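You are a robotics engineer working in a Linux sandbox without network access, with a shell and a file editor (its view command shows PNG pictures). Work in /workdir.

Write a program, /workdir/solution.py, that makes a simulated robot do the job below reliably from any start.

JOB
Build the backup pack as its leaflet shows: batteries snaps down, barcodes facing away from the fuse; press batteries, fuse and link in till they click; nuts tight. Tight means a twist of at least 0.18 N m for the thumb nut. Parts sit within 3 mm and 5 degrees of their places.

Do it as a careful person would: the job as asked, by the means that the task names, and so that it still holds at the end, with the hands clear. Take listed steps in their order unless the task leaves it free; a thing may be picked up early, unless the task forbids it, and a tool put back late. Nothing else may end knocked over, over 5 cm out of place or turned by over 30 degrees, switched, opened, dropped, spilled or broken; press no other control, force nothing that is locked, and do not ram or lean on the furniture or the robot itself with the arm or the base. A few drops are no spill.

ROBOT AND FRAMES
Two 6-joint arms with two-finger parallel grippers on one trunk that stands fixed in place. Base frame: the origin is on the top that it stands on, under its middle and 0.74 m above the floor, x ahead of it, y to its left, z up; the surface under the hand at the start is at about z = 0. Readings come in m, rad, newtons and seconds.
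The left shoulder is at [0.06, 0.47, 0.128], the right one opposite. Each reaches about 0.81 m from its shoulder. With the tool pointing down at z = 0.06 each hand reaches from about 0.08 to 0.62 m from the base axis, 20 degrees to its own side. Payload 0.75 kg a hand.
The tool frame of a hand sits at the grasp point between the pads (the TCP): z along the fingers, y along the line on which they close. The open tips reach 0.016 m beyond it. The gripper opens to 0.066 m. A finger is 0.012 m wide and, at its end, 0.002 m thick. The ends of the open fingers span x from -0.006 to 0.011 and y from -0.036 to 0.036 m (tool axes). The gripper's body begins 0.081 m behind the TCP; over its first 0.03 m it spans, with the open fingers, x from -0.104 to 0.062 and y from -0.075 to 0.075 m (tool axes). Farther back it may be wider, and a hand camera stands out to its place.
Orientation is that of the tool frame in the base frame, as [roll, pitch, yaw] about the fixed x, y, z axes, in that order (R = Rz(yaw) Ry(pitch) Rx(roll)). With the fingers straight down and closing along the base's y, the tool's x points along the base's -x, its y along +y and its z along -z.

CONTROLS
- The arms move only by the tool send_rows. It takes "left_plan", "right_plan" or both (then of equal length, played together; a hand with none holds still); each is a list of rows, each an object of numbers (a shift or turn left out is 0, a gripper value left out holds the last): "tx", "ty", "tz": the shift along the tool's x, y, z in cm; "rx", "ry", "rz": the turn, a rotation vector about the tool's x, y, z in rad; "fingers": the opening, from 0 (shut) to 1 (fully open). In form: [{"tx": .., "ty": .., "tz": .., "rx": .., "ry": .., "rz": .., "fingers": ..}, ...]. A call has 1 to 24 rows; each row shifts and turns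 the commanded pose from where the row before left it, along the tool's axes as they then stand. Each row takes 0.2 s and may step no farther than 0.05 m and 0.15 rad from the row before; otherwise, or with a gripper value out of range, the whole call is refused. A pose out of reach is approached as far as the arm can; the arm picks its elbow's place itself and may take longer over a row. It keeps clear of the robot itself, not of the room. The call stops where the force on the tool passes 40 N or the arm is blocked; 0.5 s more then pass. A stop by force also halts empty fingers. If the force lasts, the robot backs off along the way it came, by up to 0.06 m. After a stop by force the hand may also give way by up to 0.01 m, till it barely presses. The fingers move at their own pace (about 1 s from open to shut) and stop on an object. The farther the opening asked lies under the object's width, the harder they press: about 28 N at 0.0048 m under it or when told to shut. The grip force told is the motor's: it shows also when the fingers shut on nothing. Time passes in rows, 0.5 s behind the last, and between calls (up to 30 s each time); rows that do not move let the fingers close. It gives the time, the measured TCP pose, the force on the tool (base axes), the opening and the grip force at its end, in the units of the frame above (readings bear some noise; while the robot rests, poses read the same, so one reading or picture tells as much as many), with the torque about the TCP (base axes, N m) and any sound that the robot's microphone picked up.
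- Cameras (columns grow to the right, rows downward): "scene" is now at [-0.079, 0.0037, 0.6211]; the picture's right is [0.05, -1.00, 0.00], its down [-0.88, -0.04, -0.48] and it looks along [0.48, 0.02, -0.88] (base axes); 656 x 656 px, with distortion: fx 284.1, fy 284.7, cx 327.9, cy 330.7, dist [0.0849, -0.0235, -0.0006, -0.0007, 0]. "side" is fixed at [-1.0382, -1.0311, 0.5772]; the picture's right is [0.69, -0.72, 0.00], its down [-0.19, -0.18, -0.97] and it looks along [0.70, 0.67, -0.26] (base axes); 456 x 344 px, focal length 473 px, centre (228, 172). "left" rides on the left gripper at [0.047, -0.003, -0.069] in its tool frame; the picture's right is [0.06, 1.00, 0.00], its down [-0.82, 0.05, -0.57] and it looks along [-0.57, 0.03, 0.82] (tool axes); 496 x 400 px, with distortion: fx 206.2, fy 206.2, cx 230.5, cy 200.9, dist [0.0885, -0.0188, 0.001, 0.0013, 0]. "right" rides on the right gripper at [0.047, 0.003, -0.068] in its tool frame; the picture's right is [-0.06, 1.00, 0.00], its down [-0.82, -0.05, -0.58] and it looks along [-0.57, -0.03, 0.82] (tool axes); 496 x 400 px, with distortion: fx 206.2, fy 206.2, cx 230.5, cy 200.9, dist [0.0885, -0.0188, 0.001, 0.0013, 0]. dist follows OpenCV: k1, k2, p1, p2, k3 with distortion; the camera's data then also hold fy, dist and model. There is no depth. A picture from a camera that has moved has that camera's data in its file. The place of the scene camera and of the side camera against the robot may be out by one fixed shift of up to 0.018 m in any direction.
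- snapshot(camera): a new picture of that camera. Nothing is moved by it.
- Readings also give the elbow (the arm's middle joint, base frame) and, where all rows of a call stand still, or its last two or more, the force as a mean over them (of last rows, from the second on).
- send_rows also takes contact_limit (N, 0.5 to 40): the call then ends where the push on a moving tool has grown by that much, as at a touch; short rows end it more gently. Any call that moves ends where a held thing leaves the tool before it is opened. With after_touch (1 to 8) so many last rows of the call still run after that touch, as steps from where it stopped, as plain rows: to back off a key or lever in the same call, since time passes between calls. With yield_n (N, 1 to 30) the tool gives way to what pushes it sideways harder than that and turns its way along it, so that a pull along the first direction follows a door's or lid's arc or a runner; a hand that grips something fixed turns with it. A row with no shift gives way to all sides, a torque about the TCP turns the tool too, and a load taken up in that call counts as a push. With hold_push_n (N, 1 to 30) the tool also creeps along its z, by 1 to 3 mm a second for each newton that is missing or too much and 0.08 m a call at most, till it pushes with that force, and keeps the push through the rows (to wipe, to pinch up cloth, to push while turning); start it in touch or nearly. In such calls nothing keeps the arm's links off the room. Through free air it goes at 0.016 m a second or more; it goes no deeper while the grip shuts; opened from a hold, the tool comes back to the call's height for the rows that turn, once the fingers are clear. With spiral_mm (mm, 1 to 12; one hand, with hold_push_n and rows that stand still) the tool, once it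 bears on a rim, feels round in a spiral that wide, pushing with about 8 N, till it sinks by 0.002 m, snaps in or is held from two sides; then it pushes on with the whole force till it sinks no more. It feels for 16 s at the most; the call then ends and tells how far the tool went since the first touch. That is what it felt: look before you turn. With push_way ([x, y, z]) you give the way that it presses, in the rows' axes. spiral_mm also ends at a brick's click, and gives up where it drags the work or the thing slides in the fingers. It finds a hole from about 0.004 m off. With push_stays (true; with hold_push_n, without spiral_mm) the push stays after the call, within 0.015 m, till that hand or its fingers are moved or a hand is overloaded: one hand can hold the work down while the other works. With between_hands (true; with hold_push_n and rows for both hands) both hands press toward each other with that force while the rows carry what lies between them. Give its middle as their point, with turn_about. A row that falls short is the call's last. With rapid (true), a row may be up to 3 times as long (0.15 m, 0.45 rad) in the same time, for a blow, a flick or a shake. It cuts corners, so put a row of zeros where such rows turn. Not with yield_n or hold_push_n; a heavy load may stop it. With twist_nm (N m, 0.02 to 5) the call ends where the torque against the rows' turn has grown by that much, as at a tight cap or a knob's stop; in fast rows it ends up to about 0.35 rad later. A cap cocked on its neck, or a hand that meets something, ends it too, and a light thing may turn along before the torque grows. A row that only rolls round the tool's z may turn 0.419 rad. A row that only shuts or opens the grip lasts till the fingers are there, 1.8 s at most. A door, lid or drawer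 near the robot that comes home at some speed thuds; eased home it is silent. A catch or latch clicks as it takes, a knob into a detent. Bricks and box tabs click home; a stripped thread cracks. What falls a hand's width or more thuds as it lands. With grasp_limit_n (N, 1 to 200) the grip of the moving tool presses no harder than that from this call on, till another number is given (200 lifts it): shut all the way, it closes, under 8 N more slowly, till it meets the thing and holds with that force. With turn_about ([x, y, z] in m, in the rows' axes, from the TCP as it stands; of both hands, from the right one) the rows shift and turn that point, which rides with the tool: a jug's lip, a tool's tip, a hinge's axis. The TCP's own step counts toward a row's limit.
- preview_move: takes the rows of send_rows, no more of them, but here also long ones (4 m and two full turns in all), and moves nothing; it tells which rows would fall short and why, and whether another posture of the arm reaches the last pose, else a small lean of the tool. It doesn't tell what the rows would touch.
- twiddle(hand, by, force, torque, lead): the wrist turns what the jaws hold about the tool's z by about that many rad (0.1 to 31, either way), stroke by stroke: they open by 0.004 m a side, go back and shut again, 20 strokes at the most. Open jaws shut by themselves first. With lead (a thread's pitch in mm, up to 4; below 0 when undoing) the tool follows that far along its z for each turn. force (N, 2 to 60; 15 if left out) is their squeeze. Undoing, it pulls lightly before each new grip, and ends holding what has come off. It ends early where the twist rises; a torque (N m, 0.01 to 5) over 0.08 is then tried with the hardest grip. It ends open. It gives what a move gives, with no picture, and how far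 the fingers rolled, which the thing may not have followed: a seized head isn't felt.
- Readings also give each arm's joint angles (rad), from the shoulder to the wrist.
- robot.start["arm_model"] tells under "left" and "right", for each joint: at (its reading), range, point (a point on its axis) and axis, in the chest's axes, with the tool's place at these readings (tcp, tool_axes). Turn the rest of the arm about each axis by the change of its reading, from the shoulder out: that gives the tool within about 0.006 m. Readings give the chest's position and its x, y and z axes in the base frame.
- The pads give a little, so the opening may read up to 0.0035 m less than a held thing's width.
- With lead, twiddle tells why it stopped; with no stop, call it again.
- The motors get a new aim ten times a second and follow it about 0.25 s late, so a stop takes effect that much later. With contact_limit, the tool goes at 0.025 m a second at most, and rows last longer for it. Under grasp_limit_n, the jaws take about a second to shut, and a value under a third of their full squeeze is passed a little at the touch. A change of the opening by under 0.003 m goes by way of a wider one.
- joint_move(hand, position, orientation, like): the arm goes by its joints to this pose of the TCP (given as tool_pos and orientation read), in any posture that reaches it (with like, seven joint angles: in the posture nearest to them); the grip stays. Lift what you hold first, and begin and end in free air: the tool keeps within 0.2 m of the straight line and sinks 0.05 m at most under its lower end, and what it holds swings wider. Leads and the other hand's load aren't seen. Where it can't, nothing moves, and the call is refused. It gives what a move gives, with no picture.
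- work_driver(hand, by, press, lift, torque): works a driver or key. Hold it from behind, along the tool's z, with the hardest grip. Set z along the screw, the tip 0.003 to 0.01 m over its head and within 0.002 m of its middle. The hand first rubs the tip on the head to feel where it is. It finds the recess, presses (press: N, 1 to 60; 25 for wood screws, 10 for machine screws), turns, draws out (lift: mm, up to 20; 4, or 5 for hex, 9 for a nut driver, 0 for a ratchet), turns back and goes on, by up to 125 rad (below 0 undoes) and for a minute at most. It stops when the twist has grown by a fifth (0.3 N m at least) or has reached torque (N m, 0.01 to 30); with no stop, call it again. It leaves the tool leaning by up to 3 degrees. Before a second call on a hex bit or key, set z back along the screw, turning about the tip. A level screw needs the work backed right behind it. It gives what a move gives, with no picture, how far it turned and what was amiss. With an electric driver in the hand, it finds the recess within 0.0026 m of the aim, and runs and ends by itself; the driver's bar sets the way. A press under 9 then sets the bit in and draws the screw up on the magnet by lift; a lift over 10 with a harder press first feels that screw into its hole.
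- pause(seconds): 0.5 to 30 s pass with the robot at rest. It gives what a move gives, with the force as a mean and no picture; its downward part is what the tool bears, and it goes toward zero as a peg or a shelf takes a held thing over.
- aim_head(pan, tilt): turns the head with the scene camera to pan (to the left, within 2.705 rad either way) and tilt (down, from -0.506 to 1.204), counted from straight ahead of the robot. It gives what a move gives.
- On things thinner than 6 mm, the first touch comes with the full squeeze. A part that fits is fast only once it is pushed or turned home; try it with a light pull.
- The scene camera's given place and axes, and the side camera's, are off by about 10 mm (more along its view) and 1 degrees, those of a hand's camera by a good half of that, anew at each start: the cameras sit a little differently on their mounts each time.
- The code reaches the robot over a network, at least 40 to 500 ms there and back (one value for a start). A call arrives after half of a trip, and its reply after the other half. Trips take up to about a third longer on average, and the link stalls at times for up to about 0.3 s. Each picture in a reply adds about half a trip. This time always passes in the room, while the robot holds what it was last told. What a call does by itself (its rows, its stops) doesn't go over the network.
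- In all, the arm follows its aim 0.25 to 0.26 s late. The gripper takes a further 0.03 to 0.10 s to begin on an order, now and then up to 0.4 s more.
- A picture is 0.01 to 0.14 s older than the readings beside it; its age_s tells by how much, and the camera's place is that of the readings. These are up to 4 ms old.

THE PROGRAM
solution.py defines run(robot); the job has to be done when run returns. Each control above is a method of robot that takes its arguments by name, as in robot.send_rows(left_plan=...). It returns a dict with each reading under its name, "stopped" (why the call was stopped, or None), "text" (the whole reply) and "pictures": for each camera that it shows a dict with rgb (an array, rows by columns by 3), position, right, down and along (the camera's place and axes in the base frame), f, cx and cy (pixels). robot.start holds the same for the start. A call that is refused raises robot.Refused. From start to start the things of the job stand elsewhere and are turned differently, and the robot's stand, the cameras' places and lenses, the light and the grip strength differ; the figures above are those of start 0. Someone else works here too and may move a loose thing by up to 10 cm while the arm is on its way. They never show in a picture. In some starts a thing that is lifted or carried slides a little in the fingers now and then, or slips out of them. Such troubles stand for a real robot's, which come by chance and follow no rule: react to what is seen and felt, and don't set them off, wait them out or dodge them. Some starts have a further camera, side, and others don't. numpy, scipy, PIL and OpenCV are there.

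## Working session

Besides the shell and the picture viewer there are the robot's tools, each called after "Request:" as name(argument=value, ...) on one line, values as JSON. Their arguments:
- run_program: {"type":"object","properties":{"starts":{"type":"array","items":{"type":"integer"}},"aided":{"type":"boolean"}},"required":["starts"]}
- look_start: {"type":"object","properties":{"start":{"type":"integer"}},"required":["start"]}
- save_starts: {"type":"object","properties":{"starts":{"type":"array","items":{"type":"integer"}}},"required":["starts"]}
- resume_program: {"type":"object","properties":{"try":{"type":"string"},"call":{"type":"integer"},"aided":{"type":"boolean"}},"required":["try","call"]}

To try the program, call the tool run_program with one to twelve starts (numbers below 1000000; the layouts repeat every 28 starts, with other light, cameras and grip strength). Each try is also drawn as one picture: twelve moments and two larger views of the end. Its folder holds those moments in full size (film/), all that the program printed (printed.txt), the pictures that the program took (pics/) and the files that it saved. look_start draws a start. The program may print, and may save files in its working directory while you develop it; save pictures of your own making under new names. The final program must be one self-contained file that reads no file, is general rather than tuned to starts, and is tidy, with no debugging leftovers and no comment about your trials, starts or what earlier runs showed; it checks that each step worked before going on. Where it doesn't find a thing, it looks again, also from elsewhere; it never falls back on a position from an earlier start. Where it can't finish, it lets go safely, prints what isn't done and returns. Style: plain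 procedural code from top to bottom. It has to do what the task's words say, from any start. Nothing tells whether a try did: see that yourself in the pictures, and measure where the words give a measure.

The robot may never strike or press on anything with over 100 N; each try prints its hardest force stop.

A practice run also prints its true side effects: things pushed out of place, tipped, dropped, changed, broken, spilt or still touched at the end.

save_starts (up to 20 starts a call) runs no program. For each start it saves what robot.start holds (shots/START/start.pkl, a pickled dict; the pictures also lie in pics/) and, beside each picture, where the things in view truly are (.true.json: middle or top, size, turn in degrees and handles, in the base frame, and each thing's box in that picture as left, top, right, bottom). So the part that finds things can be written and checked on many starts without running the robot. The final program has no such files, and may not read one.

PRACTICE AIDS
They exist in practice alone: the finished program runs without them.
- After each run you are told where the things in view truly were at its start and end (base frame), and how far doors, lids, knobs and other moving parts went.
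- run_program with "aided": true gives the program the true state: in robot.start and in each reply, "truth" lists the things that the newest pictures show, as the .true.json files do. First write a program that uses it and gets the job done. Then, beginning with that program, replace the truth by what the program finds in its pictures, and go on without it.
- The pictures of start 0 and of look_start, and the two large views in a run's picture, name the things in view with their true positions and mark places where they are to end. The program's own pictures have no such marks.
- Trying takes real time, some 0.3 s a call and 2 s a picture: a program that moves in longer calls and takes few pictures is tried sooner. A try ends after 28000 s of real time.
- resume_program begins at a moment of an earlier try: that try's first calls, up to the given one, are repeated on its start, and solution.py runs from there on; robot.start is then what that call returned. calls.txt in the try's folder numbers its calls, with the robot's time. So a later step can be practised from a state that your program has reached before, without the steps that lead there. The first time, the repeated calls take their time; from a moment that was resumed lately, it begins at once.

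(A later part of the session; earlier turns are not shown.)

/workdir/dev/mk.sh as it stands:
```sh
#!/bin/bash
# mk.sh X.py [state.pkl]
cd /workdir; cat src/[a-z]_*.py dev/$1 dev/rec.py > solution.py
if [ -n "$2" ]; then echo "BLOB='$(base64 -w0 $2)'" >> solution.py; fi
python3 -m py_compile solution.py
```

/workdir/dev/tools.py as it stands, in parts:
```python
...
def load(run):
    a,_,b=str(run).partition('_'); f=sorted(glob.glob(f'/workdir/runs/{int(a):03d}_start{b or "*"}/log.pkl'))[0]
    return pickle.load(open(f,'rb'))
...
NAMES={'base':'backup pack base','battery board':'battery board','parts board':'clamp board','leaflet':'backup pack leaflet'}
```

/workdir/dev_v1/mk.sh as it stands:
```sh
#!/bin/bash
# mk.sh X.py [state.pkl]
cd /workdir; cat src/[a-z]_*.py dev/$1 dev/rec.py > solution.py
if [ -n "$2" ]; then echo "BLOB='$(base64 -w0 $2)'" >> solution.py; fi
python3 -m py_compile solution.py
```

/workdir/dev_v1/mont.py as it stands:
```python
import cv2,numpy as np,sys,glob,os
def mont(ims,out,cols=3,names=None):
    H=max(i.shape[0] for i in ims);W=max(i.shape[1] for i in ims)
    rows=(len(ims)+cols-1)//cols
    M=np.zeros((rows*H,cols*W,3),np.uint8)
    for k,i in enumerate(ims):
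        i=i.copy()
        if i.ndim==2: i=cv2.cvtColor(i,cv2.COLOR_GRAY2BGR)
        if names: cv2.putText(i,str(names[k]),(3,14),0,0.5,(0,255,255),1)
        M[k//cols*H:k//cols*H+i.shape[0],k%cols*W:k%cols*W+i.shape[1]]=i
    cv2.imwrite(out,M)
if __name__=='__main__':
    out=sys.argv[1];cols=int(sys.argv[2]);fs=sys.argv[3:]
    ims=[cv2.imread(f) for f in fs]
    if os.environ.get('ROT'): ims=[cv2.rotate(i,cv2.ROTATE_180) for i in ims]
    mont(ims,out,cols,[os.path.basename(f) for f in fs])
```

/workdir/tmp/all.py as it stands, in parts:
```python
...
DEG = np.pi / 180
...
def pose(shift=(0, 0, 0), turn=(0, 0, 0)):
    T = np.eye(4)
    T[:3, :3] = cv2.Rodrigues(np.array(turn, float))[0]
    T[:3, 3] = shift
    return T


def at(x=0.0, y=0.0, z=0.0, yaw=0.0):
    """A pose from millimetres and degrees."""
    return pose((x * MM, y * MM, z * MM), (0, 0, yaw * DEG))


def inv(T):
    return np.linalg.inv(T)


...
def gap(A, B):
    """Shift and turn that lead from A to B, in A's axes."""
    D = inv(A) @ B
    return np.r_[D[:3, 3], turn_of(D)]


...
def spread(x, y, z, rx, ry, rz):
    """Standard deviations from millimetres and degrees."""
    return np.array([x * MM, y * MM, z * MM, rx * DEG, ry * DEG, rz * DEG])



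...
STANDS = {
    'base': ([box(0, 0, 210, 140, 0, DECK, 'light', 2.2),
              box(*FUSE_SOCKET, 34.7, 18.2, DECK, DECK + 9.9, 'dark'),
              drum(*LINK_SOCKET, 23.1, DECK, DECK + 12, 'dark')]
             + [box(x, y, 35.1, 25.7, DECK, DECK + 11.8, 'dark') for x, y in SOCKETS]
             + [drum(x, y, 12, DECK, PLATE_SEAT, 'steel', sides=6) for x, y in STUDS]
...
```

```bash
cd /workdir; grep -E " map | scene | stand |TROUBLE|FOUND|spiral|SEATED" runs/033_start20/log.txt | cut -c1-220
```

```text
   7   10.2 [001] stand base 0.885 [149.13  54.72 -18.61] -97.803
   7   10.2 [002] stand battery board 0.941 [153.43 310.95 -15.01] -91.839
   7   10.2 [003] stand parts board 0.894 [ 132.95 -234.68  -13.47] -88.361
   7   10.2 [004] stand leaflet 0.79 [279.16  43.25 -11.34] -92.497
   7   10.2 [005] scene [-0.63  0.12 -2.8  -0.79 -0.07  0.01]
  17   25.2 [007] map battery board 0.0 0 [0. 0. 0. 0. 0. 0.]
  17   25.2 [008] map parts board 0.628 33 [ 8.64 -0.33  0.01  0.    0.    1.  ]
  17   25.2 [009] map leaflet 0.99 66 [ 2.45 -0.48 -0.   -0.    0.   -0.33]
  19   29.0 [011] map battery board 0.0 0 [0. 0. 0. 0. 0. 0.]
  19   29.0 [012] map parts board 0.795 136 [12.84 -4.17  0.02  0.01  0.01 -0.53]
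  19   29.0 [013] map leaflet 0.947 68 [ 3.39 -0.4   0.   -0.    0.01 -0.19]
  24   39.6 [016] map battery board 0.877 41 [-9.72  0.45  0.02  0.   -0.    0.02]
  24   39.6 [017] map parts board 0.0 0 [-0.  0.  0.  0.  0. -0.]
  24   39.6 [018] map leaflet 0.998 57 [-2.66  0.87  0.   -0.    0.01  0.26]
  26   43.3 [020] map battery board 0.75 185 [-10.42   0.37   0.16  -0.    -0.01  -0.14]
  26   43.3 [021] map parts board 0.0 0 [-0.  0.  0.  0.  0. -0.]
  26   43.3 [022] map leaflet 0.947 72 [-8.54 -1.23  0.   -0.   -0.   -0.13]
  47   82.9  SEATED battery [ 0.13  0.07 -0.01 -0.02  0.07  0.13] TRUE [0.191, 0.043, 0.045] yaw -98.0 tilt 1 foot 21
  65  112.5  SEATED battery [-0.04  0.04 -0.02  0.01  0.15 -0.07] TRUE [0.197, 0.086, 0.045] yaw -98.0 tilt 1 foot 21
  82  140.6  SEATED battery [ 0.11  0.07  0.   -0.02 -0.1   0.03] TRUE [0.185, -0.001, 0.045] yaw -98.0 tilt 0 foot 21
  99  170.0  SEATED battery [ 0.08 -0.1  -0.02  0.02 -0.14 -0.16] TRUE [0.149, 0.049, 0.045] yaw -98.0 tilt 0 foot 21
 136  241.8  SEATED battery [ 0.03 -0.41 -0.04  0.13 -0.05 -0.13] TRUE [0.155, 0.092, 0.045] yaw -98.0 tilt 1 foot 21
 149  271.4  spiral [ 0.46  0.6   4.17  0.63 -0.94 -0.19] [-0.2  1.2 -0.2]
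 154  278.0  SEATED battery [ 0.07  0.17  0.01 -0.1  -0.34  0.09] TRUE [0.143, 0.005, 0.045] yaw -98.0 tilt 1 foot 21
 174  313.7  SEATED plate [-0.03 -0.08  0.05 -0.43  0.   -0.05] TRUE [0.17, 0.046, 0.082] yaw -98.0 tilt 0 foot 70
 377  748.8  SEATED fuse [-0.09 -0.03 -0.04 -0.08 -0.01 -0.17] TRUE [0.107, 0.095, 0.038] yaw -98.0 tilt 0 foot 21
 392  778.7  SEATED link [ 0.01 -0.2  -0.03  0.07 -0.16  0.01] TRUE [0.096, 0.016, 0.039] yaw 101.0 tilt 1 foot 21
```

View /workdir/runs/033_start20/film.png

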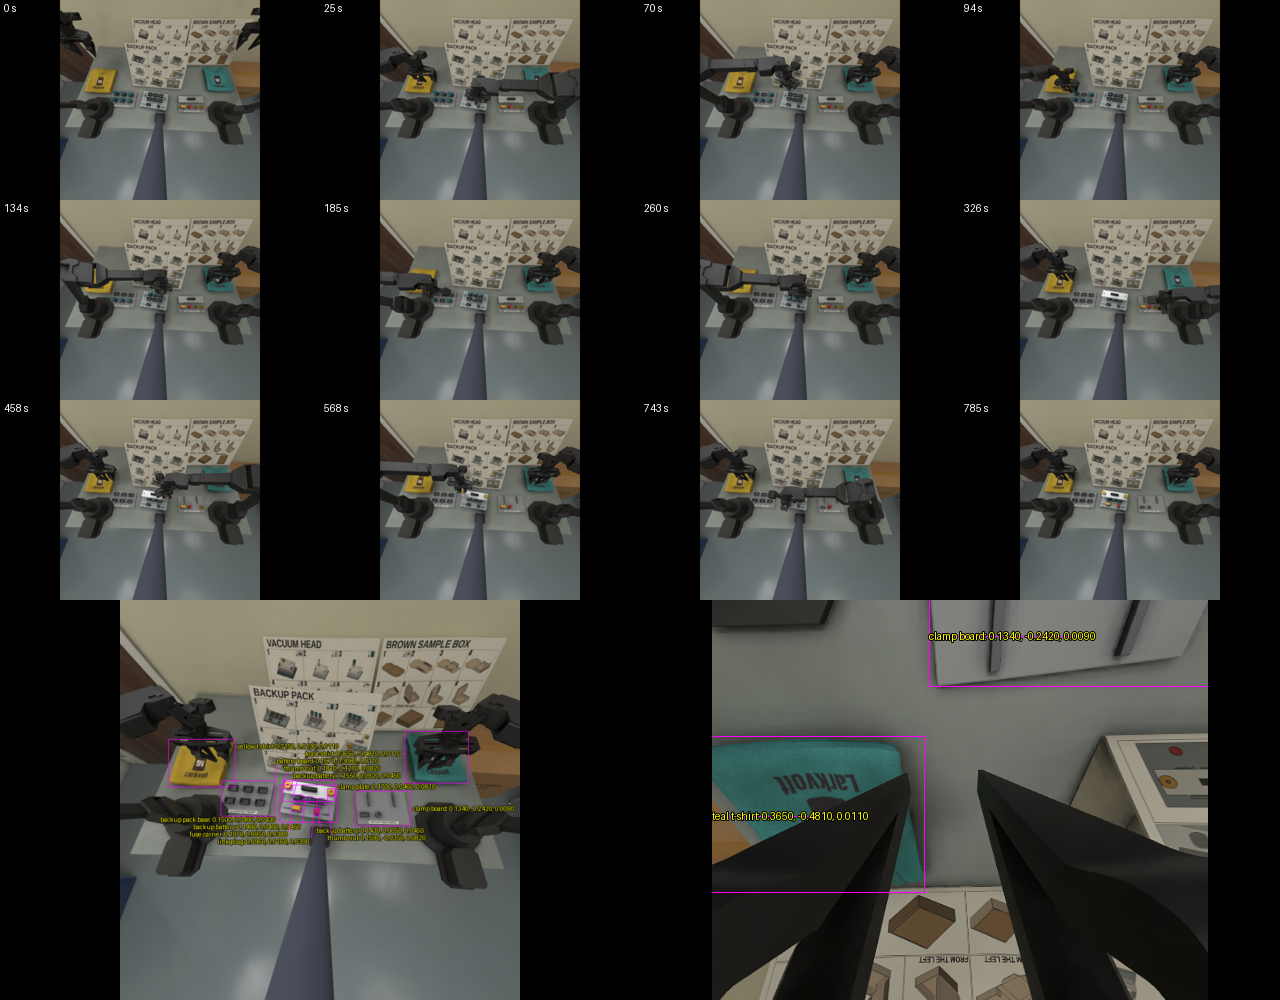

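```bash
cd /workdir/dev; cat > mp.py <<'E'
from tools import *
for run in sys.argv[1:]:
    a,b=run.split('_'); d=f'/workdir/runs/{int(a):03d}_start{b}'
    w=pickle.load(open(d+'/state_ready.pkl','rb')); L=load(run); tr={}
    for n,kw,r in L[:40]:
        for t in r.get('truth') or []: tr.setdefault(t['name'],t)
    def W(s):
        t=tr.get(NAMES[s]); return None if t is None else pose((*t['centre'][:2],0),(0,0,t['yaw']*DEG))@at(0,-96.5*(s=='leaflet'))
    o=[]
    for s in STANDS:
        if s!='base' and W(s) is not None:
            g=gap(inv(W('base'))@W(s),inv(w['base'])@w[s])/spread(1,1,1,1,1,1); o.append('%s %s'%(s,g[[0,1,5]].round(1)))
    print(run,*o)
E
python3 mp.py 33_20; cd ..; dev/mk.sh drop.py
```

```text
33_20 battery board [-1.8  0.1 -0.2] parts board [ 4.5 -2.9 -1.1] leaflet [-2.9  5.7 -0.3]
```

Request:
run_program(starts=[3,9,14,22,17,10], aided=true)

```text
start 3: the program ran to its end; ended at 2253 s after 784 calls; force stops 0; side effects: none; picture: runs/034_start3/film.png
truly, at the start (base frame, m): backup pack base middle [0.162, 0.003, 0.043], turned -70.0 degrees; clamp plate middle [0.181, -0.246, 0.028], turned -89.0 degrees; backup battery middle [0.195, 0.35, 0.032], turned -90.0 degrees; backup battery middle [0.195, 0.29, 0.032], turned 90.0 degrees; backup battery middle [0.195, 0.23, 0.032], turned -90.0 degrees; backup battery middle [0.14, 0.35, 0.032], turned 90.0 degrees; backup battery middle [0.14, 0.29, 0.032], turned -90.0 degrees; backup battery middle [0.14, 0.23, 0.032], turned -90.0 degrees; thumb nut middle [0.117, -0.276, 0.016], turned 91.0 degrees; thumb nut middle [0.117, -0.323, 0.016], turned 91.0 degrees; fuse carrier middle [0.116, -0.176, 0.025], turned -89.0 degrees; link plug middle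 [0.116, -0.228, 0.027], turned 91.0 degrees; backup pack leaflet middle [0.394, 0.002, 0.133], turned -88.0 degrees; battery board middle [0.16, 0.29, 0.011], turned -90.0 degrees; clamp board middle [0.148, -0.246, 0.009], turned -89.0 degrees; vacuum head leaflet middle [0.621, 0.02, 0.133], turned -90.0 degrees
truly, at the end (base frame, m): backup pack base middle [0.162, 0.003, 0.043], turned -70.0 degrees; clamp plate middle [0.181, 0.01, 0.082], turned -71.0 degrees; backup battery middle [0.172, 0.197, 0.021], turned -81.0 degrees; backup battery middle [0.201, 0.017, 0.045], turned -70.0 degrees; backup battery middle [0.215, -0.024, 0.045], turned -70.0 degrees; backup battery middle [0.146, 0.044, 0.045], turned -69.0 degrees; backup battery middle [0.161, 0.003, 0.045], turned -70.0 degrees; backup battery middle [0.176, -0.038, 0.045], turned -70.0 degrees; thumb nut middle [0.208, -0.067, 0.082], turned 35.0 degrees; thumb nut middle [0.156, -0.078, 0.029], turned -60.0 degrees; fuse carrier middle [0.102, 0.025, 0.038], turned 109.0 degrees; link plug middle [0.129, -0.051, 0.039], turned 34.0 degrees; battery board middle [0.16, 0.29, 0.011], turned -90.0 degrees; clamp board middle [0.148, -0.247, 0.009], turned -89.0 degrees; yellow t-shirt middle [0.315, 0.519, 0.011], its own corners (two of the hem, then the upper outer ends) [[0.435, 0.543, 0.013], [0.433, 0.478, 0.009], [0.347, 0.449, 0.009], [0.348, 0.592, 0.011]], the middle of its top edge [0.44, 0.522, 0.008], 27% lying open; teal t-shirt middle [0.365, -0.481, 0.011], its own corners (two of the hem, then the upper outer ends) [[0.485, -0.457, 0.013], [0.483, -0.522, 0.009], [0.397, -0.551, 0.009], [0.398, -0.408, 0.011]], the middle of its top edge [0.49, -0.478, 0.008], 28% lying open
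injected drop
the battery has not clicked
injected drop
the battery lies where neither hand can take it
the battery lies where neither hand can take it
the battery lies where neither hand can take it
the battery lies where neither hand can take it
the battery lies where neither hand can take it
the battery lies where neither hand can take it
the battery lies where neither hand can take it
the battery lies where neither hand can take it
the battery lies where neither hand can take it
the battery lies where neither hand can take it
the battery lies where neither hand can take it
injected drop
injected drop
injected drop
the nut lies where neither hand can take it
the nut lies where neither hand can take it
the nut lies where neither hand can take it
the nut lies where neither hand can take it
the nut lies where neither hand can take it
the nut lies where neither hand can take it
the nut lies where neither hand can take it
the nut lies where neither hand can take it
the nut lies where neither hand can take it
the nut lies where neither hand can take it
the nut lies where neither hand can take it
injected drop
injected drop
the parts board is not in sight
the parts board is not in sight
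Not done: battery, thumb nut

start 9: the program ran to its end; ended at 3092 s after 1118 calls; force stops 0; side effects: none; picture: runs/034_start9/film.png
truly, at the start (base frame, m): backup pack base middle [0.167, 0.014, 0.043], turned -105.0 degrees; clamp plate middle [0.181, -0.242, 0.028], turned -72.0 degrees; backup battery middle [0.195, 0.35, 0.032], turned -90.0 degrees; backup battery middle [0.195, 0.29, 0.032], turned 90.0 degrees; backup battery middle [0.195, 0.23, 0.032], turned -90.0 degrees; backup battery middle [0.14, 0.35, 0.032], turned 90.0 degrees; backup battery middle [0.14, 0.29, 0.032], turned -90.0 degrees; backup battery middle [0.14, 0.23, 0.032], turned -90.0 degrees; thumb nut middle [0.129, -0.29, 0.016], turned 108.0 degrees; thumb nut middle [0.143, -0.335, 0.016], turned 108.0 degrees; fuse carrier middle [0.098, -0.195, 0.025], turned -72.0 degrees; link plug middle [0.114, -0.245, 0.027], turned 108.0 degrees; backup pack leaflet middle [0.396, 0.024, 0.133], turned -88.0 degrees; clamp board middle [0.15, -0.252, 0.009], turned -72.0 degrees; battery board middle [0.16, 0.29, 0.011], turned -90.0 degrees; vacuum head leaflet middle [0.621, 0.02, 0.133], turned -90.0 degrees
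truly, at the end (base frame, m): backup pack base middle [0.167, 0.014, 0.043], turned -105.0 degrees; clamp plate middle [0.187, 0.009, 0.081], turned -105.0 degrees; backup battery middle [0.218, 0.046, 0.045], turned -104.0 degrees; backup battery middle [0.207, 0.004, 0.045], turned -105.0 degrees; backup battery middle [0.195, -0.039, 0.045], turned -105.0 degrees; backup battery middle [0.177, 0.057, 0.045], turned -105.0 degrees; backup battery middle [0.166, 0.014, 0.045], turned -105.0 degrees; backup battery middle [0.155, -0.028, 0.045], turned -105.0 degrees; thumb nut middle [0.165, -0.07, 0.082], turned -42.0 degrees; thumb nut middle [0.207, 0.088, 0.082], turned 116.0 degrees; fuse carrier middle [0.146, 0.059, 0.035], turned 171.0 degrees; link plug middle [0.109, -0.011, 0.04], turned -160.0 degrees; battery board middle [0.16, 0.29, 0.011], turned -90.0 degrees; clamp board middle [0.15, -0.252, 0.009], turned -72.0 degrees; teal t-shirt middle [0.365, -0.481, 0.011], its own corners (two of the hem, then the upper outer ends) [[0.485, -0.457, 0.013], [0.483, -0.522, 0.009], [0.397, -0.551, 0.009], [0.398, -0.408, 0.011]], the middle of its top edge [0.49, -0.478, 0.008], 28% lying open; yellow t-shirt middle [0.315, 0.519, 0.011], its own corners (two of the hem, then the upper outer ends) [[0.435, 0.543, 0.013], [0.433, 0.478, 0.009], [0.347, 0.449, 0.009], [0.348, 0.592, 0.011]], the middle of its top edge [0.44, 0.522, 0.008], 27% lying open
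injected drop
injected drop
injected drop
injected drop
injected drop
injected drop
the fuse lies where neither hand can take it
the fuse does not go into its place
the fuse does not sit as expected in the fingers
the fuse does not go into its place
the fuse does not go into its place
the fuse does not go into its place
the fuse does not go into its place
the fuse does not go into its place
the fuse has not clicked
the fuse lies where neither hand can take it
the fuse lies where neither hand can take it
injected drop
the link is not seen in its place
Not done: fuse

start 14: the program ran to its end; ended at 2085 s after 783 calls; force stops 0; side effects: none; picture: runs/034_start14/film.png
truly, at the start (base frame, m): backup pack base middle [0.142, -0.005, 0.043], turned -94.0 degrees; clamp plate middle [0.172, -0.251, 0.028], turned -93.0 degrees; backup battery middle [0.195, 0.35, 0.032], turned -90.0 degrees; backup battery middle [0.195, 0.29, 0.032], turned 90.0 degrees; backup battery middle [0.195, 0.23, 0.032], turned -90.0 degrees; backup battery middle [0.14, 0.35, 0.032], turned 90.0 degrees; backup battery middle [0.14, 0.29, 0.032], turned -90.0 degrees; backup battery middle [0.14, 0.23, 0.032], turned -90.0 degrees; thumb nut middle [0.105, -0.277, 0.016], turned 87.0 degrees; thumb nut middle [0.102, -0.324, 0.016], turned 87.0 degrees; fuse carrier middle [0.111, -0.177, 0.025], turned -93.0 degrees; link plug middle [0.108, -0.229, 0.027], turned 87.0 degrees; backup pack leaflet middle [0.368, 0.001, 0.133], turned -84.0 degrees; vacuum head leaflet middle [0.621, 0.02, 0.133], turned -90.0 degrees; yellow t-shirt middle [0.315, 0.52, 0.011], its own corners (two of the hem, then the upper outer ends) [[0.435, 0.543, 0.013], [0.433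, 0.478, 0.009], [0.347, 0.449, 0.009], [0.348, 0.592, 0.011]], the middle of its top edge [0.44, 0.522, 0.008], 27% lying open; clamp board middle [0.139, -0.249, 0.009], turned -93.0 degrees
truly, at the end (base frame, m): backup pack base middle [0.142, -0.005, 0.043], turned -94.0 degrees; clamp plate middle [0.162, -0.006, 0.082], turned -94.0 degrees; backup battery middle [0.186, 0.037, 0.045], turned -94.0 degrees; backup battery middle [0.183, -0.008, 0.045], turned -94.0 degrees; backup battery middle [0.234, 0.101, 0.013], turned -154.0 degrees; backup battery middle [0.144, 0.039, 0.045], turned -94.0 degrees; backup battery middle [0.141, -0.004, 0.045], turned -94.0 degrees; backup battery middle [0.138, -0.049, 0.045], turned -94.0 degrees; thumb nut middle [0.157, -0.088, 0.082], turned 36.0 degrees; thumb nut middle [0.105, -0.253, 0.016], turned -44.0 degrees; fuse carrier middle [0.096, 0.038, 0.038], turned -95.0 degrees; link plug middle [0.09, -0.041, 0.039], turned 87.0 degrees; battery board middle [0.16, 0.291, 0.011], turned -90.0 degrees; clamp board middle [0.139, -0.249, 0.009], turned -93.0 degrees; teal t-shirt middle [0.366, -0.48, 0.011], its own corners (two of the hem, then the upper outer ends) [[0.485, -0.457, 0.013], [0.483, -0.522, 0.009], [0.397, -0.551, 0.009], [0.398, -0.408, 0.011]], the middle of its top edge [0.491, -0.478, 0.008], 28% lying open; yellow t-shirt middle [0.315, 0.52, 0.011], its own corners (two of the hem, then the upper outer ends) [[0.435, 0.543, 0.013], [0.433, 0.478, 0.009], [0.347, 0.449, 0.009], [0.348, 0.592, 0.011]], the middle of its top edge [0.44, 0.522, 0.008], 27% lying open
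injected drop
injected drop
the battery is nowhere to be seen
injected drop
injected drop
injected drop
injected drop
injected drop
the nut was not between the fingers
the nut lies where neither hand can take it
the nut lies where neither hand can take it
the nut lies where neither hand can take it
the nut lies where neither hand can take it
the nut lies where neither hand can take it
the nut lies where neither hand can take it
the nut lies where neither hand can take it
the nut lies where neither hand can take it
the nut lies where neither hand can take it
the nut lies where neither hand can take it
injected drop
the fuse lies where neither hand can take it
Not done: battery, thumb nut

start 22: the program ran to its end; ended at 7340 s after 2118 calls; force stops 0; side effects: pack link on the floor; picture: runs/034_start22/film.png
truly, at the start (base frame, m): backup pack base middle [0.146, 0.025, 0.043], turned -89.0 degrees; clamp plate middle [0.161, -0.229, 0.028], turned -62.0 degrees; backup battery middle [0.195, 0.35, 0.032], turned -90.0 degrees; backup battery middle [0.195, 0.29, 0.032], turned 90.0 degrees; backup battery middle [0.195, 0.23, 0.032], turned -90.0 degrees; backup battery middle [0.14, 0.35, 0.032], turned 90.0 degrees; backup battery middle [0.14, 0.29, 0.032], turned -90.0 degrees; backup battery middle [0.14, 0.23, 0.032], turned -90.0 degrees; thumb nut middle [0.118, -0.286, 0.016], turned 118.0 degrees; thumb nut middle [0.14, -0.327, 0.016], turned 118.0 degrees; fuse carrier middle [0.071, -0.198, 0.025], turned -62.0 degrees; link plug middle [0.095, -0.244, 0.027], turned 118.0 degrees; backup pack leaflet middle [0.388, -0.05, 0.133], turned -84.0 degrees; clamp board middle [0.132, -0.244, 0.009], turned -62.0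 degrees; vacuum head leaflet middle [0.621, 0.02, 0.133], turned -90.0 degrees; battery board middle [0.16, 0.29, 0.011], turned -90.0 degrees
truly, at the end (base frame, m): backup pack base middle [0.146, 0.025, 0.043], turned -89.0 degrees; clamp plate middle [0.166, 0.025, 0.081], turned -89.0 degrees; backup battery middle [0.187, 0.069, 0.045], turned -90.0 degrees; backup battery middle [0.187, 0.025, 0.045], turned -89.0 degrees; backup battery middle [0.188, -0.019, 0.045], turned -89.0 degrees; backup battery middle [0.145, 0.069, 0.045], turned -89.0 degrees; backup battery middle [0.145, 0.025, 0.045], turned -89.0 degrees; backup battery middle [0.146, -0.019, 0.045], turned -90.0 degrees; thumb nut middle [0.167, -0.057, 0.082], turned 16.0 degrees; thumb nut middle [0.165, 0.107, 0.082], turned -117.0 degrees; fuse carrier middle [0.097, 0.064, 0.038], turned -89.0 degrees; link plug middle [-0.041, -0.133, -0.729], turned -123.0 degrees; battery board middle [0.16, 0.291, 0.011], turned -90.0 degrees; clamp board middle [0.132, -0.245, 0.009], turned -62.0 degrees; teal t-shirt middle [0.365, -0.481, 0.011], its own corners (two of the hem, then the upper outer ends) [[0.485, -0.457, 0.013], [0.483, -0.522, 0.009], [0.397, -0.551, 0.009], [0.398, -0.408, 0.011]], the middle of its top edge [0.49, -0.478, 0.008], 28% lying open; yellow t-shirt middle [0.315, 0.519, 0.011], its own corners (two of the hem, then the upper outer ends) [[0.435, 0.543, 0.013], [0.433, 0.478, 0.009], [0.347, 0.449, 0.009], [0.348, 0.592, 0.011]], the middle of its top edge [0.44, 0.522, 0.008], 27% lying open
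injected drop
injected drop
injected drop
injected drop
injected drop
the battery is not where it was
injected drop
the right hand can't get over its place
the right hand can't get over its place
the right hand can't get over its place
the right hand can't get over its place
the right hand can't get over its place
the right hand can't get over its place
the left hand can't get over its place
injected drop
injected drop
injected drop
the link is nowhere to be seen
Not done: link

start 17: the program ran to its end; ended at 2237 s after 926 calls; force stops 0; side effects: none; picture: runs/034_start17/film.png
truly, at the start (base frame, m): backup pack base middle [0.175, 0.001, 0.043], turned -84.0 degrees; clamp plate middle [0.194, -0.235, 0.028], turned -86.0 degrees; backup battery middle [0.195, 0.346, 0.032], turned -94.0 degrees; backup battery middle [0.191, 0.287, 0.032], turned 86.0 degrees; backup battery middle [0.186, 0.227, 0.032], turned -94.0 degrees; backup battery middle [0.141, 0.35, 0.032], turned 86.0 degrees; backup battery middle [0.136, 0.291, 0.032], turned -94.0 degrees; backup battery middle [0.132, 0.231, 0.032], turned -94.0 degrees; thumb nut middle [0.132, -0.27, 0.016], turned 94.0 degrees; thumb nut middle [0.135, -0.317, 0.016], turned 94.0 degrees; fuse carrier middle [0.125, -0.17, 0.025], turned -86.0 degrees; link plug middle [0.128, -0.222, 0.027], turned 94.0 degrees; backup pack leaflet middle [0.389, 0.024, 0.133], turned -93.0 degrees; clamp board middle [0.161, -0.238, 0.009], turned -86.0 degrees; battery board middle [0.156, 0.289, 0.011], turned -94.0 degrees; yellow t-shirt middle [0.315, 0.519, 0.011], its own corners (two of the hem, then the upper outer ends) [[0.435, 0.543, 0.013], [0.433, 0.478, 0.009], [0.347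, 0.449, 0.009], [0.348, 0.592, 0.011]], the middle of its top edge [0.44, 0.522, 0.008], 27% lying open
truly, at the end (base frame, m): backup pack base middle [0.175, 0.001, 0.043], turned -84.0 degrees; clamp plate middle [0.196, 0.004, 0.081], turned 95.0 degrees; backup battery middle [0.212, 0.049, 0.045], turned -84.0 degrees; backup battery middle [0.221, -0.038, 0.045], turned -84.0 degrees; backup battery middle [0.167, 0.374, 0.029], turned 152.0 degrees; backup battery middle [0.174, 0.001, 0.045], turned -85.0 degrees; backup battery middle [0.179, -0.043, 0.045], turned -84.0 degrees; thumb nut middle [0.204, -0.078, 0.082], turned -90.0 degrees; thumb nut middle [0.187, 0.085, 0.082], turned 159.0 degrees; fuse carrier middle [0.123, 0.036, 0.038], turned -84.0 degrees; link plug middle [0.13, -0.043, 0.04], turned 141.0 degrees; battery board middle [0.156, 0.289, 0.011], turned -94.0 degrees; clamp board middle [0.161, -0.238, 0.009], turned -86.0 degrees; teal t-shirt middle [0.365, -0.481, 0.011], its own corners (two of the hem, then the upper outer ends) [[0.485, -0.457, 0.013], [0.483, -0.522, 0.009], [0.397, -0.551, 0.009], [0.398, -0.408, 0.011]], the middle of its top edge [0.49, -0.478, 0.008], 28% lying open; yellow t-shirt middle [0.315, 0.519, 0.011], its own corners (two of the hem, then the upper outer ends) [[0.435, 0.543, 0.013], [0.433, 0.478, 0.009], [0.347, 0.449, 0.009], [0.348, 0.592, 0.011]], the middle of its top edge [0.44, 0.522, 0.008], 27% lying open; backup pack leaflet middle [0.389, 0.024, 0.133], turned -93.0 degrees
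injected drop
injected drop
injected drop
the battery has slipped out of the fingers
the battery lies where neither hand can take it
the battery lies where neither hand can take it
the battery lies where neither hand can take it
the battery lies where neither hand can take it
the battery lies where neither hand can take it
the battery lies where neither hand can take it
the battery lies where neither hand can take it
the battery lies where neither hand can take it
the battery lies where neither hand can take it
the battery lies where neither hand can take it
the battery lies where neither hand can take it
injected drop
injected drop
the plate does not go down the studs
the parts board is not in sight
injected drop
injected drop
the parts board is not in sight
the parts board is not in sight
injected drop
the parts board is not in sight
the parts board is not in sight
Not done: battery

start 10: the program ran to its end; ended at 3688 s after 1522 calls; force stops 0; side effects: none; picture: runs/034_start10/film.png
truly, at the start (base frame, m): backup pack base middle [0.184, 0.016, 0.043], turned -98.0 degrees; clamp plate middle [0.194, -0.241, 0.028], turned -92.0 degrees; backup battery middle [0.195, 0.35, 0.032], turned -90.0 degrees; backup battery middle [0.195, 0.29, 0.032], turned 90.0 degrees; backup battery middle [0.195, 0.23, 0.032], turned -90.0 degrees; backup battery middle [0.14, 0.35, 0.032], turned 90.0 degrees; backup battery middle [0.14, 0.29, 0.032], turned -90.0 degrees; backup battery middle [0.14, 0.23, 0.032], turned -90.0 degrees; thumb nut middle [0.128, -0.27, 0.016], turned 88.0 degrees; thumb nut middle [0.127, -0.317, 0.016], turned 88.0 degrees; fuse carrier middle [0.131, -0.17, 0.025], turned -92.0 degrees; link plug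 middle [0.13, -0.222, 0.027], turned 88.0 degrees; backup pack leaflet middle [0.395, 0.034, 0.133], turned -91.0 degrees; yellow t-shirt middle [0.315, 0.52, 0.011], its own corners (two of the hem, then the upper outer ends) [[0.435, 0.543, 0.013], [0.433, 0.478, 0.009], [0.347, 0.449, 0.009], [0.348, 0.592, 0.011]], the middle of its top edge [0.44, 0.522, 0.008], 27% lying open; clamp board middle [0.161, -0.241, 0.009], turned -92.0 degrees; vacuum head leaflet middle [0.621, 0.02, 0.133], turned -90.0 degrees
truly, at the end (base frame, m): backup pack base middle [0.184, 0.016, 0.043], turned -98.0 degrees; clamp plate middle [0.203, 0.014, 0.082], turned -98.0 degrees; backup battery middle [0.287, 0.11, 0.013], turned 24.0 degrees; backup battery middle [0.224, 0.011, 0.045], turned -98.0 degrees; backup battery middle [0.218, -0.033, 0.045], turned -98.0 degrees; backup battery middle [0.137, 0.347, 0.032], turned 90.0 degrees; backup battery middle [0.136, 0.287, 0.032], turned -90.0 degrees; backup battery middle [0.138, 0.228, 0.032], turned -90.0 degrees; thumb nut middle [0.192, -0.068, 0.082], turned 93.0 degrees; thumb nut middle [0.167, 0.284, 0.018], turned 72.0 degrees; fuse carrier middle [0.141, 0.063, 0.039], turned 82.0 degrees; link plug middle [0.129, -0.017, 0.04], turned -116.0 degrees; battery board middle [0.157, 0.287, 0.011], turned -90.0 degrees; clamp board middle [0.161, -0.241, 0.009], turned -92.0 degrees; yellow t-shirt middle [0.315, 0.52, 0.011], its own corners (two of the hem, then the upper outer ends) [[0.435, 0.543, 0.013], [0.433, 0.478, 0.009], [0.347, 0.449, 0.009], [0.348, 0.592, 0.011]], the middle of its top edge [0.44, 0.522, 0.008], 27% lying open; teal t-shirt middle [0.366, -0.48, 0.011], its own corners (two of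 the hem, then the upper outer ends) [[0.485, -0.457, 0.013], [0.483, -0.522, 0.009], [0.397, -0.551, 0.009], [0.398, -0.408, 0.011]], the middle of its top edge [0.491, -0.478, 0.008], 28% lying open
s not clicked
the fingers do not get round the battery
the left hand can't get to its place
the left hand can't get to its place
the left hand can't get to its place
the left hand can't get to its place
the left hand can't get to its place
the fingers do not get round the battery
the fingers do not get round the battery
the left hand can't get to its place
the left hand can't get to its place
the left hand can't get to its place
the left hand can't get to its place
the left hand can't get to its place
the left hand can't get to its place
the left hand can't get to its place
the left hand can't get to its place
the left hand can't get to its place
the left hand can't get to its place
the left hand can't get to its place
the left hand can't get to its place
the fingers do not get round the battery
the left hand can't get to its place
the left hand can't get to its place
the left hand can't get to its place
the fingers do not get round the battery
the left hand can't get to its place
the fingers do not get round the battery
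the left hand can't get to its place
the fingers do not get round the battery
the fingers do not get round the battery
the left hand can't get to its place
the left hand can't get to its place
the fingers do not get round the battery
the left hand can't get to its place
something keeps the hand from the battery
the fingers do not get round the battery
injected drop
injected drop
the fingers do not get round the nut
the left hand can't get to its place
the battery board is not in sight
the battery board is not in sight
the fingers do not get round the nut
the battery board is not in sight
the battery board is not in sight
the battery board is not in sight
the left hand can't get to its place
the battery board is not in sight
the battery board is not in sight
the fingers do not get round the nut
the battery board is not in sight
the battery board is not in sight
the battery board is not in sight
the battery board is not in sight
the left hand can't get to its place
the fingers do not get round the nut
the left hand can't get to its place
the left hand can't get to its place
injected drop
the left hand can't get to its place
the left hand can't get to its place
the left hand can't get to its place
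the left hand can't get to its place
injected drop
the battery board is not in sight
the battery board is not in sight
the left hand can't get to its place
the left hand can't get to its place
Not done: battery, battery, battery, battery, thumb nut
```

```bash
cd /workdir; for s in 3 14 17; do echo "== $s"; grep -E "INJECTED|FOUND|TROUBLE|GAVE UP" runs/034_start$s/log.txt | cut -c1-190 | awk '{k=$3 $4 $5; if (k!=p2 || c<2) print; if (k==p2) c++; else c=0; p2=p1; p1=k}' | head -48; done
```

```text
== 3
  38   63.7  INJECTED battery 26 42 [203.78 101.85 149.38]
  39   64.7  TROUBLE injected drop
  50   89.8  FOUND battery base [261.57  98.93  10.49] [ 0.3  -0.95  0.  ] TRUE [0.256, 0.105, 0.009] yaw -163.0 tilt 90 foot 0
  92  173.2  TROUBLE the battery has not clicked
 104  203.6  FOUND battery base [207.1   13.11  53.67] [0.1  0.09 0.99] TRUE [0.203, 0.019, 0.053] yaw -70.0 tilt 8 foot 27
 136  261.7  INJECTED battery 26 44 [199.49 164.16 155.52]
 137  262.7  TROUBLE injected drop
 148  287.7  FOUND battery battery board [175.81 193.9   21.15] [-0.29  0.96  0.01] TRUE [0.172, 0.197, 0.021] yaw -91.0 tilt 90 foot 8
 148  287.7  TROUBLE the battery lies where neither hand can take it
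 159  332.2  FOUND battery battery board [175.5  193.96  21.2 ] [-0.3   0.96  0.01] TRUE [0.172, 0.197, 0.021] yaw -91.0 tilt 90 foot 8
 159  332.2  TROUBLE the battery lies where neither hand can take it
 258  745.2  GAVE UP battery
 287  808.8  INJECTED battery 27 47 [160.52 107.01 170.49]
 288  809.7  TROUBLE injected drop
 299  835.8  FOUND battery base [152.75 142.55   9.78] [-0.99  0.13 -0.01] TRUE [0.148, 0.148, 0.009] yaw -98.0 tilt 90 foot 0
 383  986.2  INJECTED plate 19 38 [ 190.23 -145.    147.59]
 384  987.2  TROUBLE injected drop
 395 1015.4  FOUND plate parts board [ 186.97 -148.3    50.81] [ 0.07 -0.33  0.94] TRUE [0.181, -0.14, 0.051] yaw -78.0 tilt 20 foot 8
 508 1246.4  INJECTED nut 26 49 [ 129.58 -159.58  148.76]
 509 1247.4  TROUBLE injected drop
 520 1277.3  FOUND nut base [160.86 -84.96  29.46] [-0.   -0.01 -1.  ] TRUE [0.156, -0.078, 0.029] yaw -60.0 tilt 180 foot 21
 520 1277.3  TROUBLE the nut lies where neither hand can take it
 531 1332.9  FOUND nut base [160.77 -84.96  29.56] [ 0.   -0.01 -1.  ] TRUE [0.156, -0.078, 0.029] yaw -60.0 tilt 180 foot 21
 531 1332.9  TROUBLE the nut lies where neither hand can take it
 630 1846.0  GAVE UP thumb nut
 639 1888.2  INJECTED fuse 15 39 [ 122.   -126.38  158.3 ]
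 640 1889.1  TROUBLE injected drop
 660 1944.0  FOUND fuse parts board [ 157.12 -259.02   24.5 ] [ 0.48 -0.88 -0.01] TRUE [0.151, -0.251, 0.024] yaw -61.0 tilt 90 foot 8
 713 2057.3  INJECTED link 18 37 [ 132.05 -156.5   158.75]
 714 2058.3  TROUBLE injected drop
 725 2087.4  FOUND link parts board [  80.04 -122.7    11.88] [-0.79  0.61 -0.03] TRUE [0.075, -0.116, 0.011] yaw 52.0 tilt 90 foot -2
 753 2185.9  TROUBLE the parts board is not in sight
== 14
  38   62.4  INJECTED battery 21 44 [164.59 157.04 154.16]
  39   63.4  TROUBLE injected drop
  50   91.6  FOUND battery battery board [164.23 161.37  24.66] [-0.01 -0.    1.  ] TRUE [0.188, 0.153, 0.024] yaw -178.0 tilt 0 foot 0
  95  169.0  INJECTED battery 32 43 [159.86  -7.04 155.96]
  96  170.0  TROUBLE injected drop
 198  426.4  GAVE UP battery
 224  471.4  INJECTED battery 29 50 [118.91 161.84 180.08]
 225  472.4  TROUBLE injected drop
 236  499.5  FOUND battery battery board [ 75.64 200.41  17.19] [-0.55  0.84 -0.04] TRUE [0.101, 0.193, 0.017] yaw 34.0 tilt 90 foot 8
 278  583.2  INJECTED battery 2 47 [117.49 237.84 110.95]
 279  584.3  TROUBLE injected drop
 290  610.7  FOUND battery battery board [116.08 238.14  32.1 ] [0.01 0.   1.  ] TRUE [0.141, 0.23, 0.032] yaw -89.0 tilt 0 foot 8
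 320  665.5  INJECTED plate 26 37 [138.31 -67.68 149.15]
 321  666.5  TROUBLE injected drop
 350  778.7  FOUND plate base [211.11 -61.77  22.49] [ 0.4  -0.03  0.92] TRUE [0.237, -0.067, 0.021] yaw -94.0 tilt 23 foot 0
 383  852.2  INJECTED nut 18 34 [  96.98 -192.32  141.75]
 384  853.2  TROUBLE injected drop
 404  906.9  FOUND nut parts board [ 218.57 -273.11   12.51] [ 0.23  0.97 -0.02] TRUE [0.247, -0.273, 0.013] yaw 167.0 tilt 90 foot -5
 538 1199.1  INJECTED nut 19 51 [  72.93 -230.48  139.91]
 539 1200.1  TROUBLE injected drop
 551 1231.5  FOUND nut parts board [  62.31 -250.86   16.51] [ 0.02 -0.01 -1.  ] TRUE [0.091, -0.253, 0.016] yaw -49.0 tilt 180 foot 8
 560 1269.2  TROUBLE the nut was not between the fingers
 571 1296.3  FOUND nut parts board [  75.85 -251.1    16.55] [-0.   -0.01 -1.  ] TRUE [0.105, -0.253, 0.016] yaw -44.0 tilt 180 foot 8
 571 1296.3  TROUBLE the nut lies where neither hand can take it
 670 1784.3  GAVE UP thumb nut
 679 1826.3  INJECTED fuse 1 40 [  71.12 -175.31   82.19]
 680 1827.3  TROUBLE injected drop
 691 1856.0  FOUND fuse parts board [  64.17 -186.29   21.36] [-0.93  0.16 -0.34] TRUE [0.092, -0.189, 0.02] yaw -99.0 tilt 106 foot 8
 691 1856.0  TROUBLE the fuse lies where neither hand can take it
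 702 1906.7  FOUND fuse parts board [  64.27 -186.4    21.3 ] [-0.92  0.15 -0.35] TRUE [0.092, -0.189, 0.02] yaw -99.0 tilt 106 foot 8
== 17
  38   61.0  INJECTED battery 22 43 [188.03 149.35 150.84]
  39   62.0  TROUBLE injected drop
  50   87.7  FOUND battery battery board [166.62 181.95  13.18] [-0.88  0.46  0.12] TRUE [0.18, 0.173, 0.013] yaw -120.0 tilt 84 foot 0
  97  176.8  INJECTED battery 33 45 [202.02 102.6  160.46]
  98  177.8  TROUBLE injected drop
 109  204.6  FOUND battery base [206.69  64.42  49.49] [ 0.12 -0.99 -0.01] TRUE [0.219, 0.06, 0.048] yaw 98.0 tilt 90 foot 35
 159  310.1  INJECTED battery 6 42 [175.56 236.64 148.71]
 160  311.2  TROUBLE injected drop
 171  337.3  FOUND battery battery board [171.03 235.08  32.3 ] [0.   0.01 1.  ] TRUE [0.186, 0.226, 0.032] yaw -94.0 tilt 0 foot 8
 228  436.6  TROUBLE the battery has slipped out of the fingers
 240  459.6  FOUND battery battery board [149.44 381.1   29.45] [-0.81  0.43 -0.39] TRUE [0.167, 0.374, 0.029] yaw 152.0 tilt 110 foot 8
 242  468.3  TROUBLE the battery lies where neither hand can take it
 342  926.5  GAVE UP battery
 351  963.6  INJECTED battery 44 47 [169.96 -38.22 132.18]
 352  964.6  TROUBLE injected drop
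 363  992.5  FOUND battery base [151.83 -39.99  43.8 ] [-0.99 -0.12 -0.07] TRUE [0.163, -0.044, 0.043] yaw -85.0 tilt 94 foot 33
 413 1093.9  INJECTED plate 4 36 [ 187.43 -231.35  117.28]
 414 1094.9  TROUBLE injected drop
 425 1122.3  FOUND plate parts board [ 185.99 -230.83   28.49] [-0. -0.  1.] TRUE [0.195, -0.234, 0.028] yaw -86.0 tilt 0 foot 16
 444 1175.2  TROUBLE the plate does not go down the studs
 489 1260.2  INJECTED nut 14 34 [ 139.71 -221.3   141.35]
 490 1261.2  TROUBLE injected drop
 501 1287.8  FOUND nut parts board [ 169.82 -219.13   16.48] [ 0.01  0.01 -1.  ] TRUE [0.179, -0.222, 0.016] yaw 76.0 tilt 180 foot 8
 739 1784.2  INJECTED fuse 12 39 [ 112.77 -136.4   158.44]
 740 1785.2  TROUBLE injected drop
 751 1813.6  FOUND fuse base [ 53.89 -84.57   8.96] [ 0.75 -0.64 -0.14] TRUE [0.065, -0.087, 0.007] yaw 48.0 tilt 90 foot 0
 763 1852.6  TROUBLE the parts board is not in sight
 842 2019.3  INJECTED link 30 36 [123.2  -37.98 133.14]
 843 2020.3  TROUBLE injected drop
 854 2048.9  FOUND link base [ 151.97 -115.8    10.62] [ 1.   -0.05  0.08] TRUE [0.162, -0.119, 0.011] yaw -95.0 tilt 90 foot -4
 869 2103.8  TROUBLE the parts board is not in sight
```

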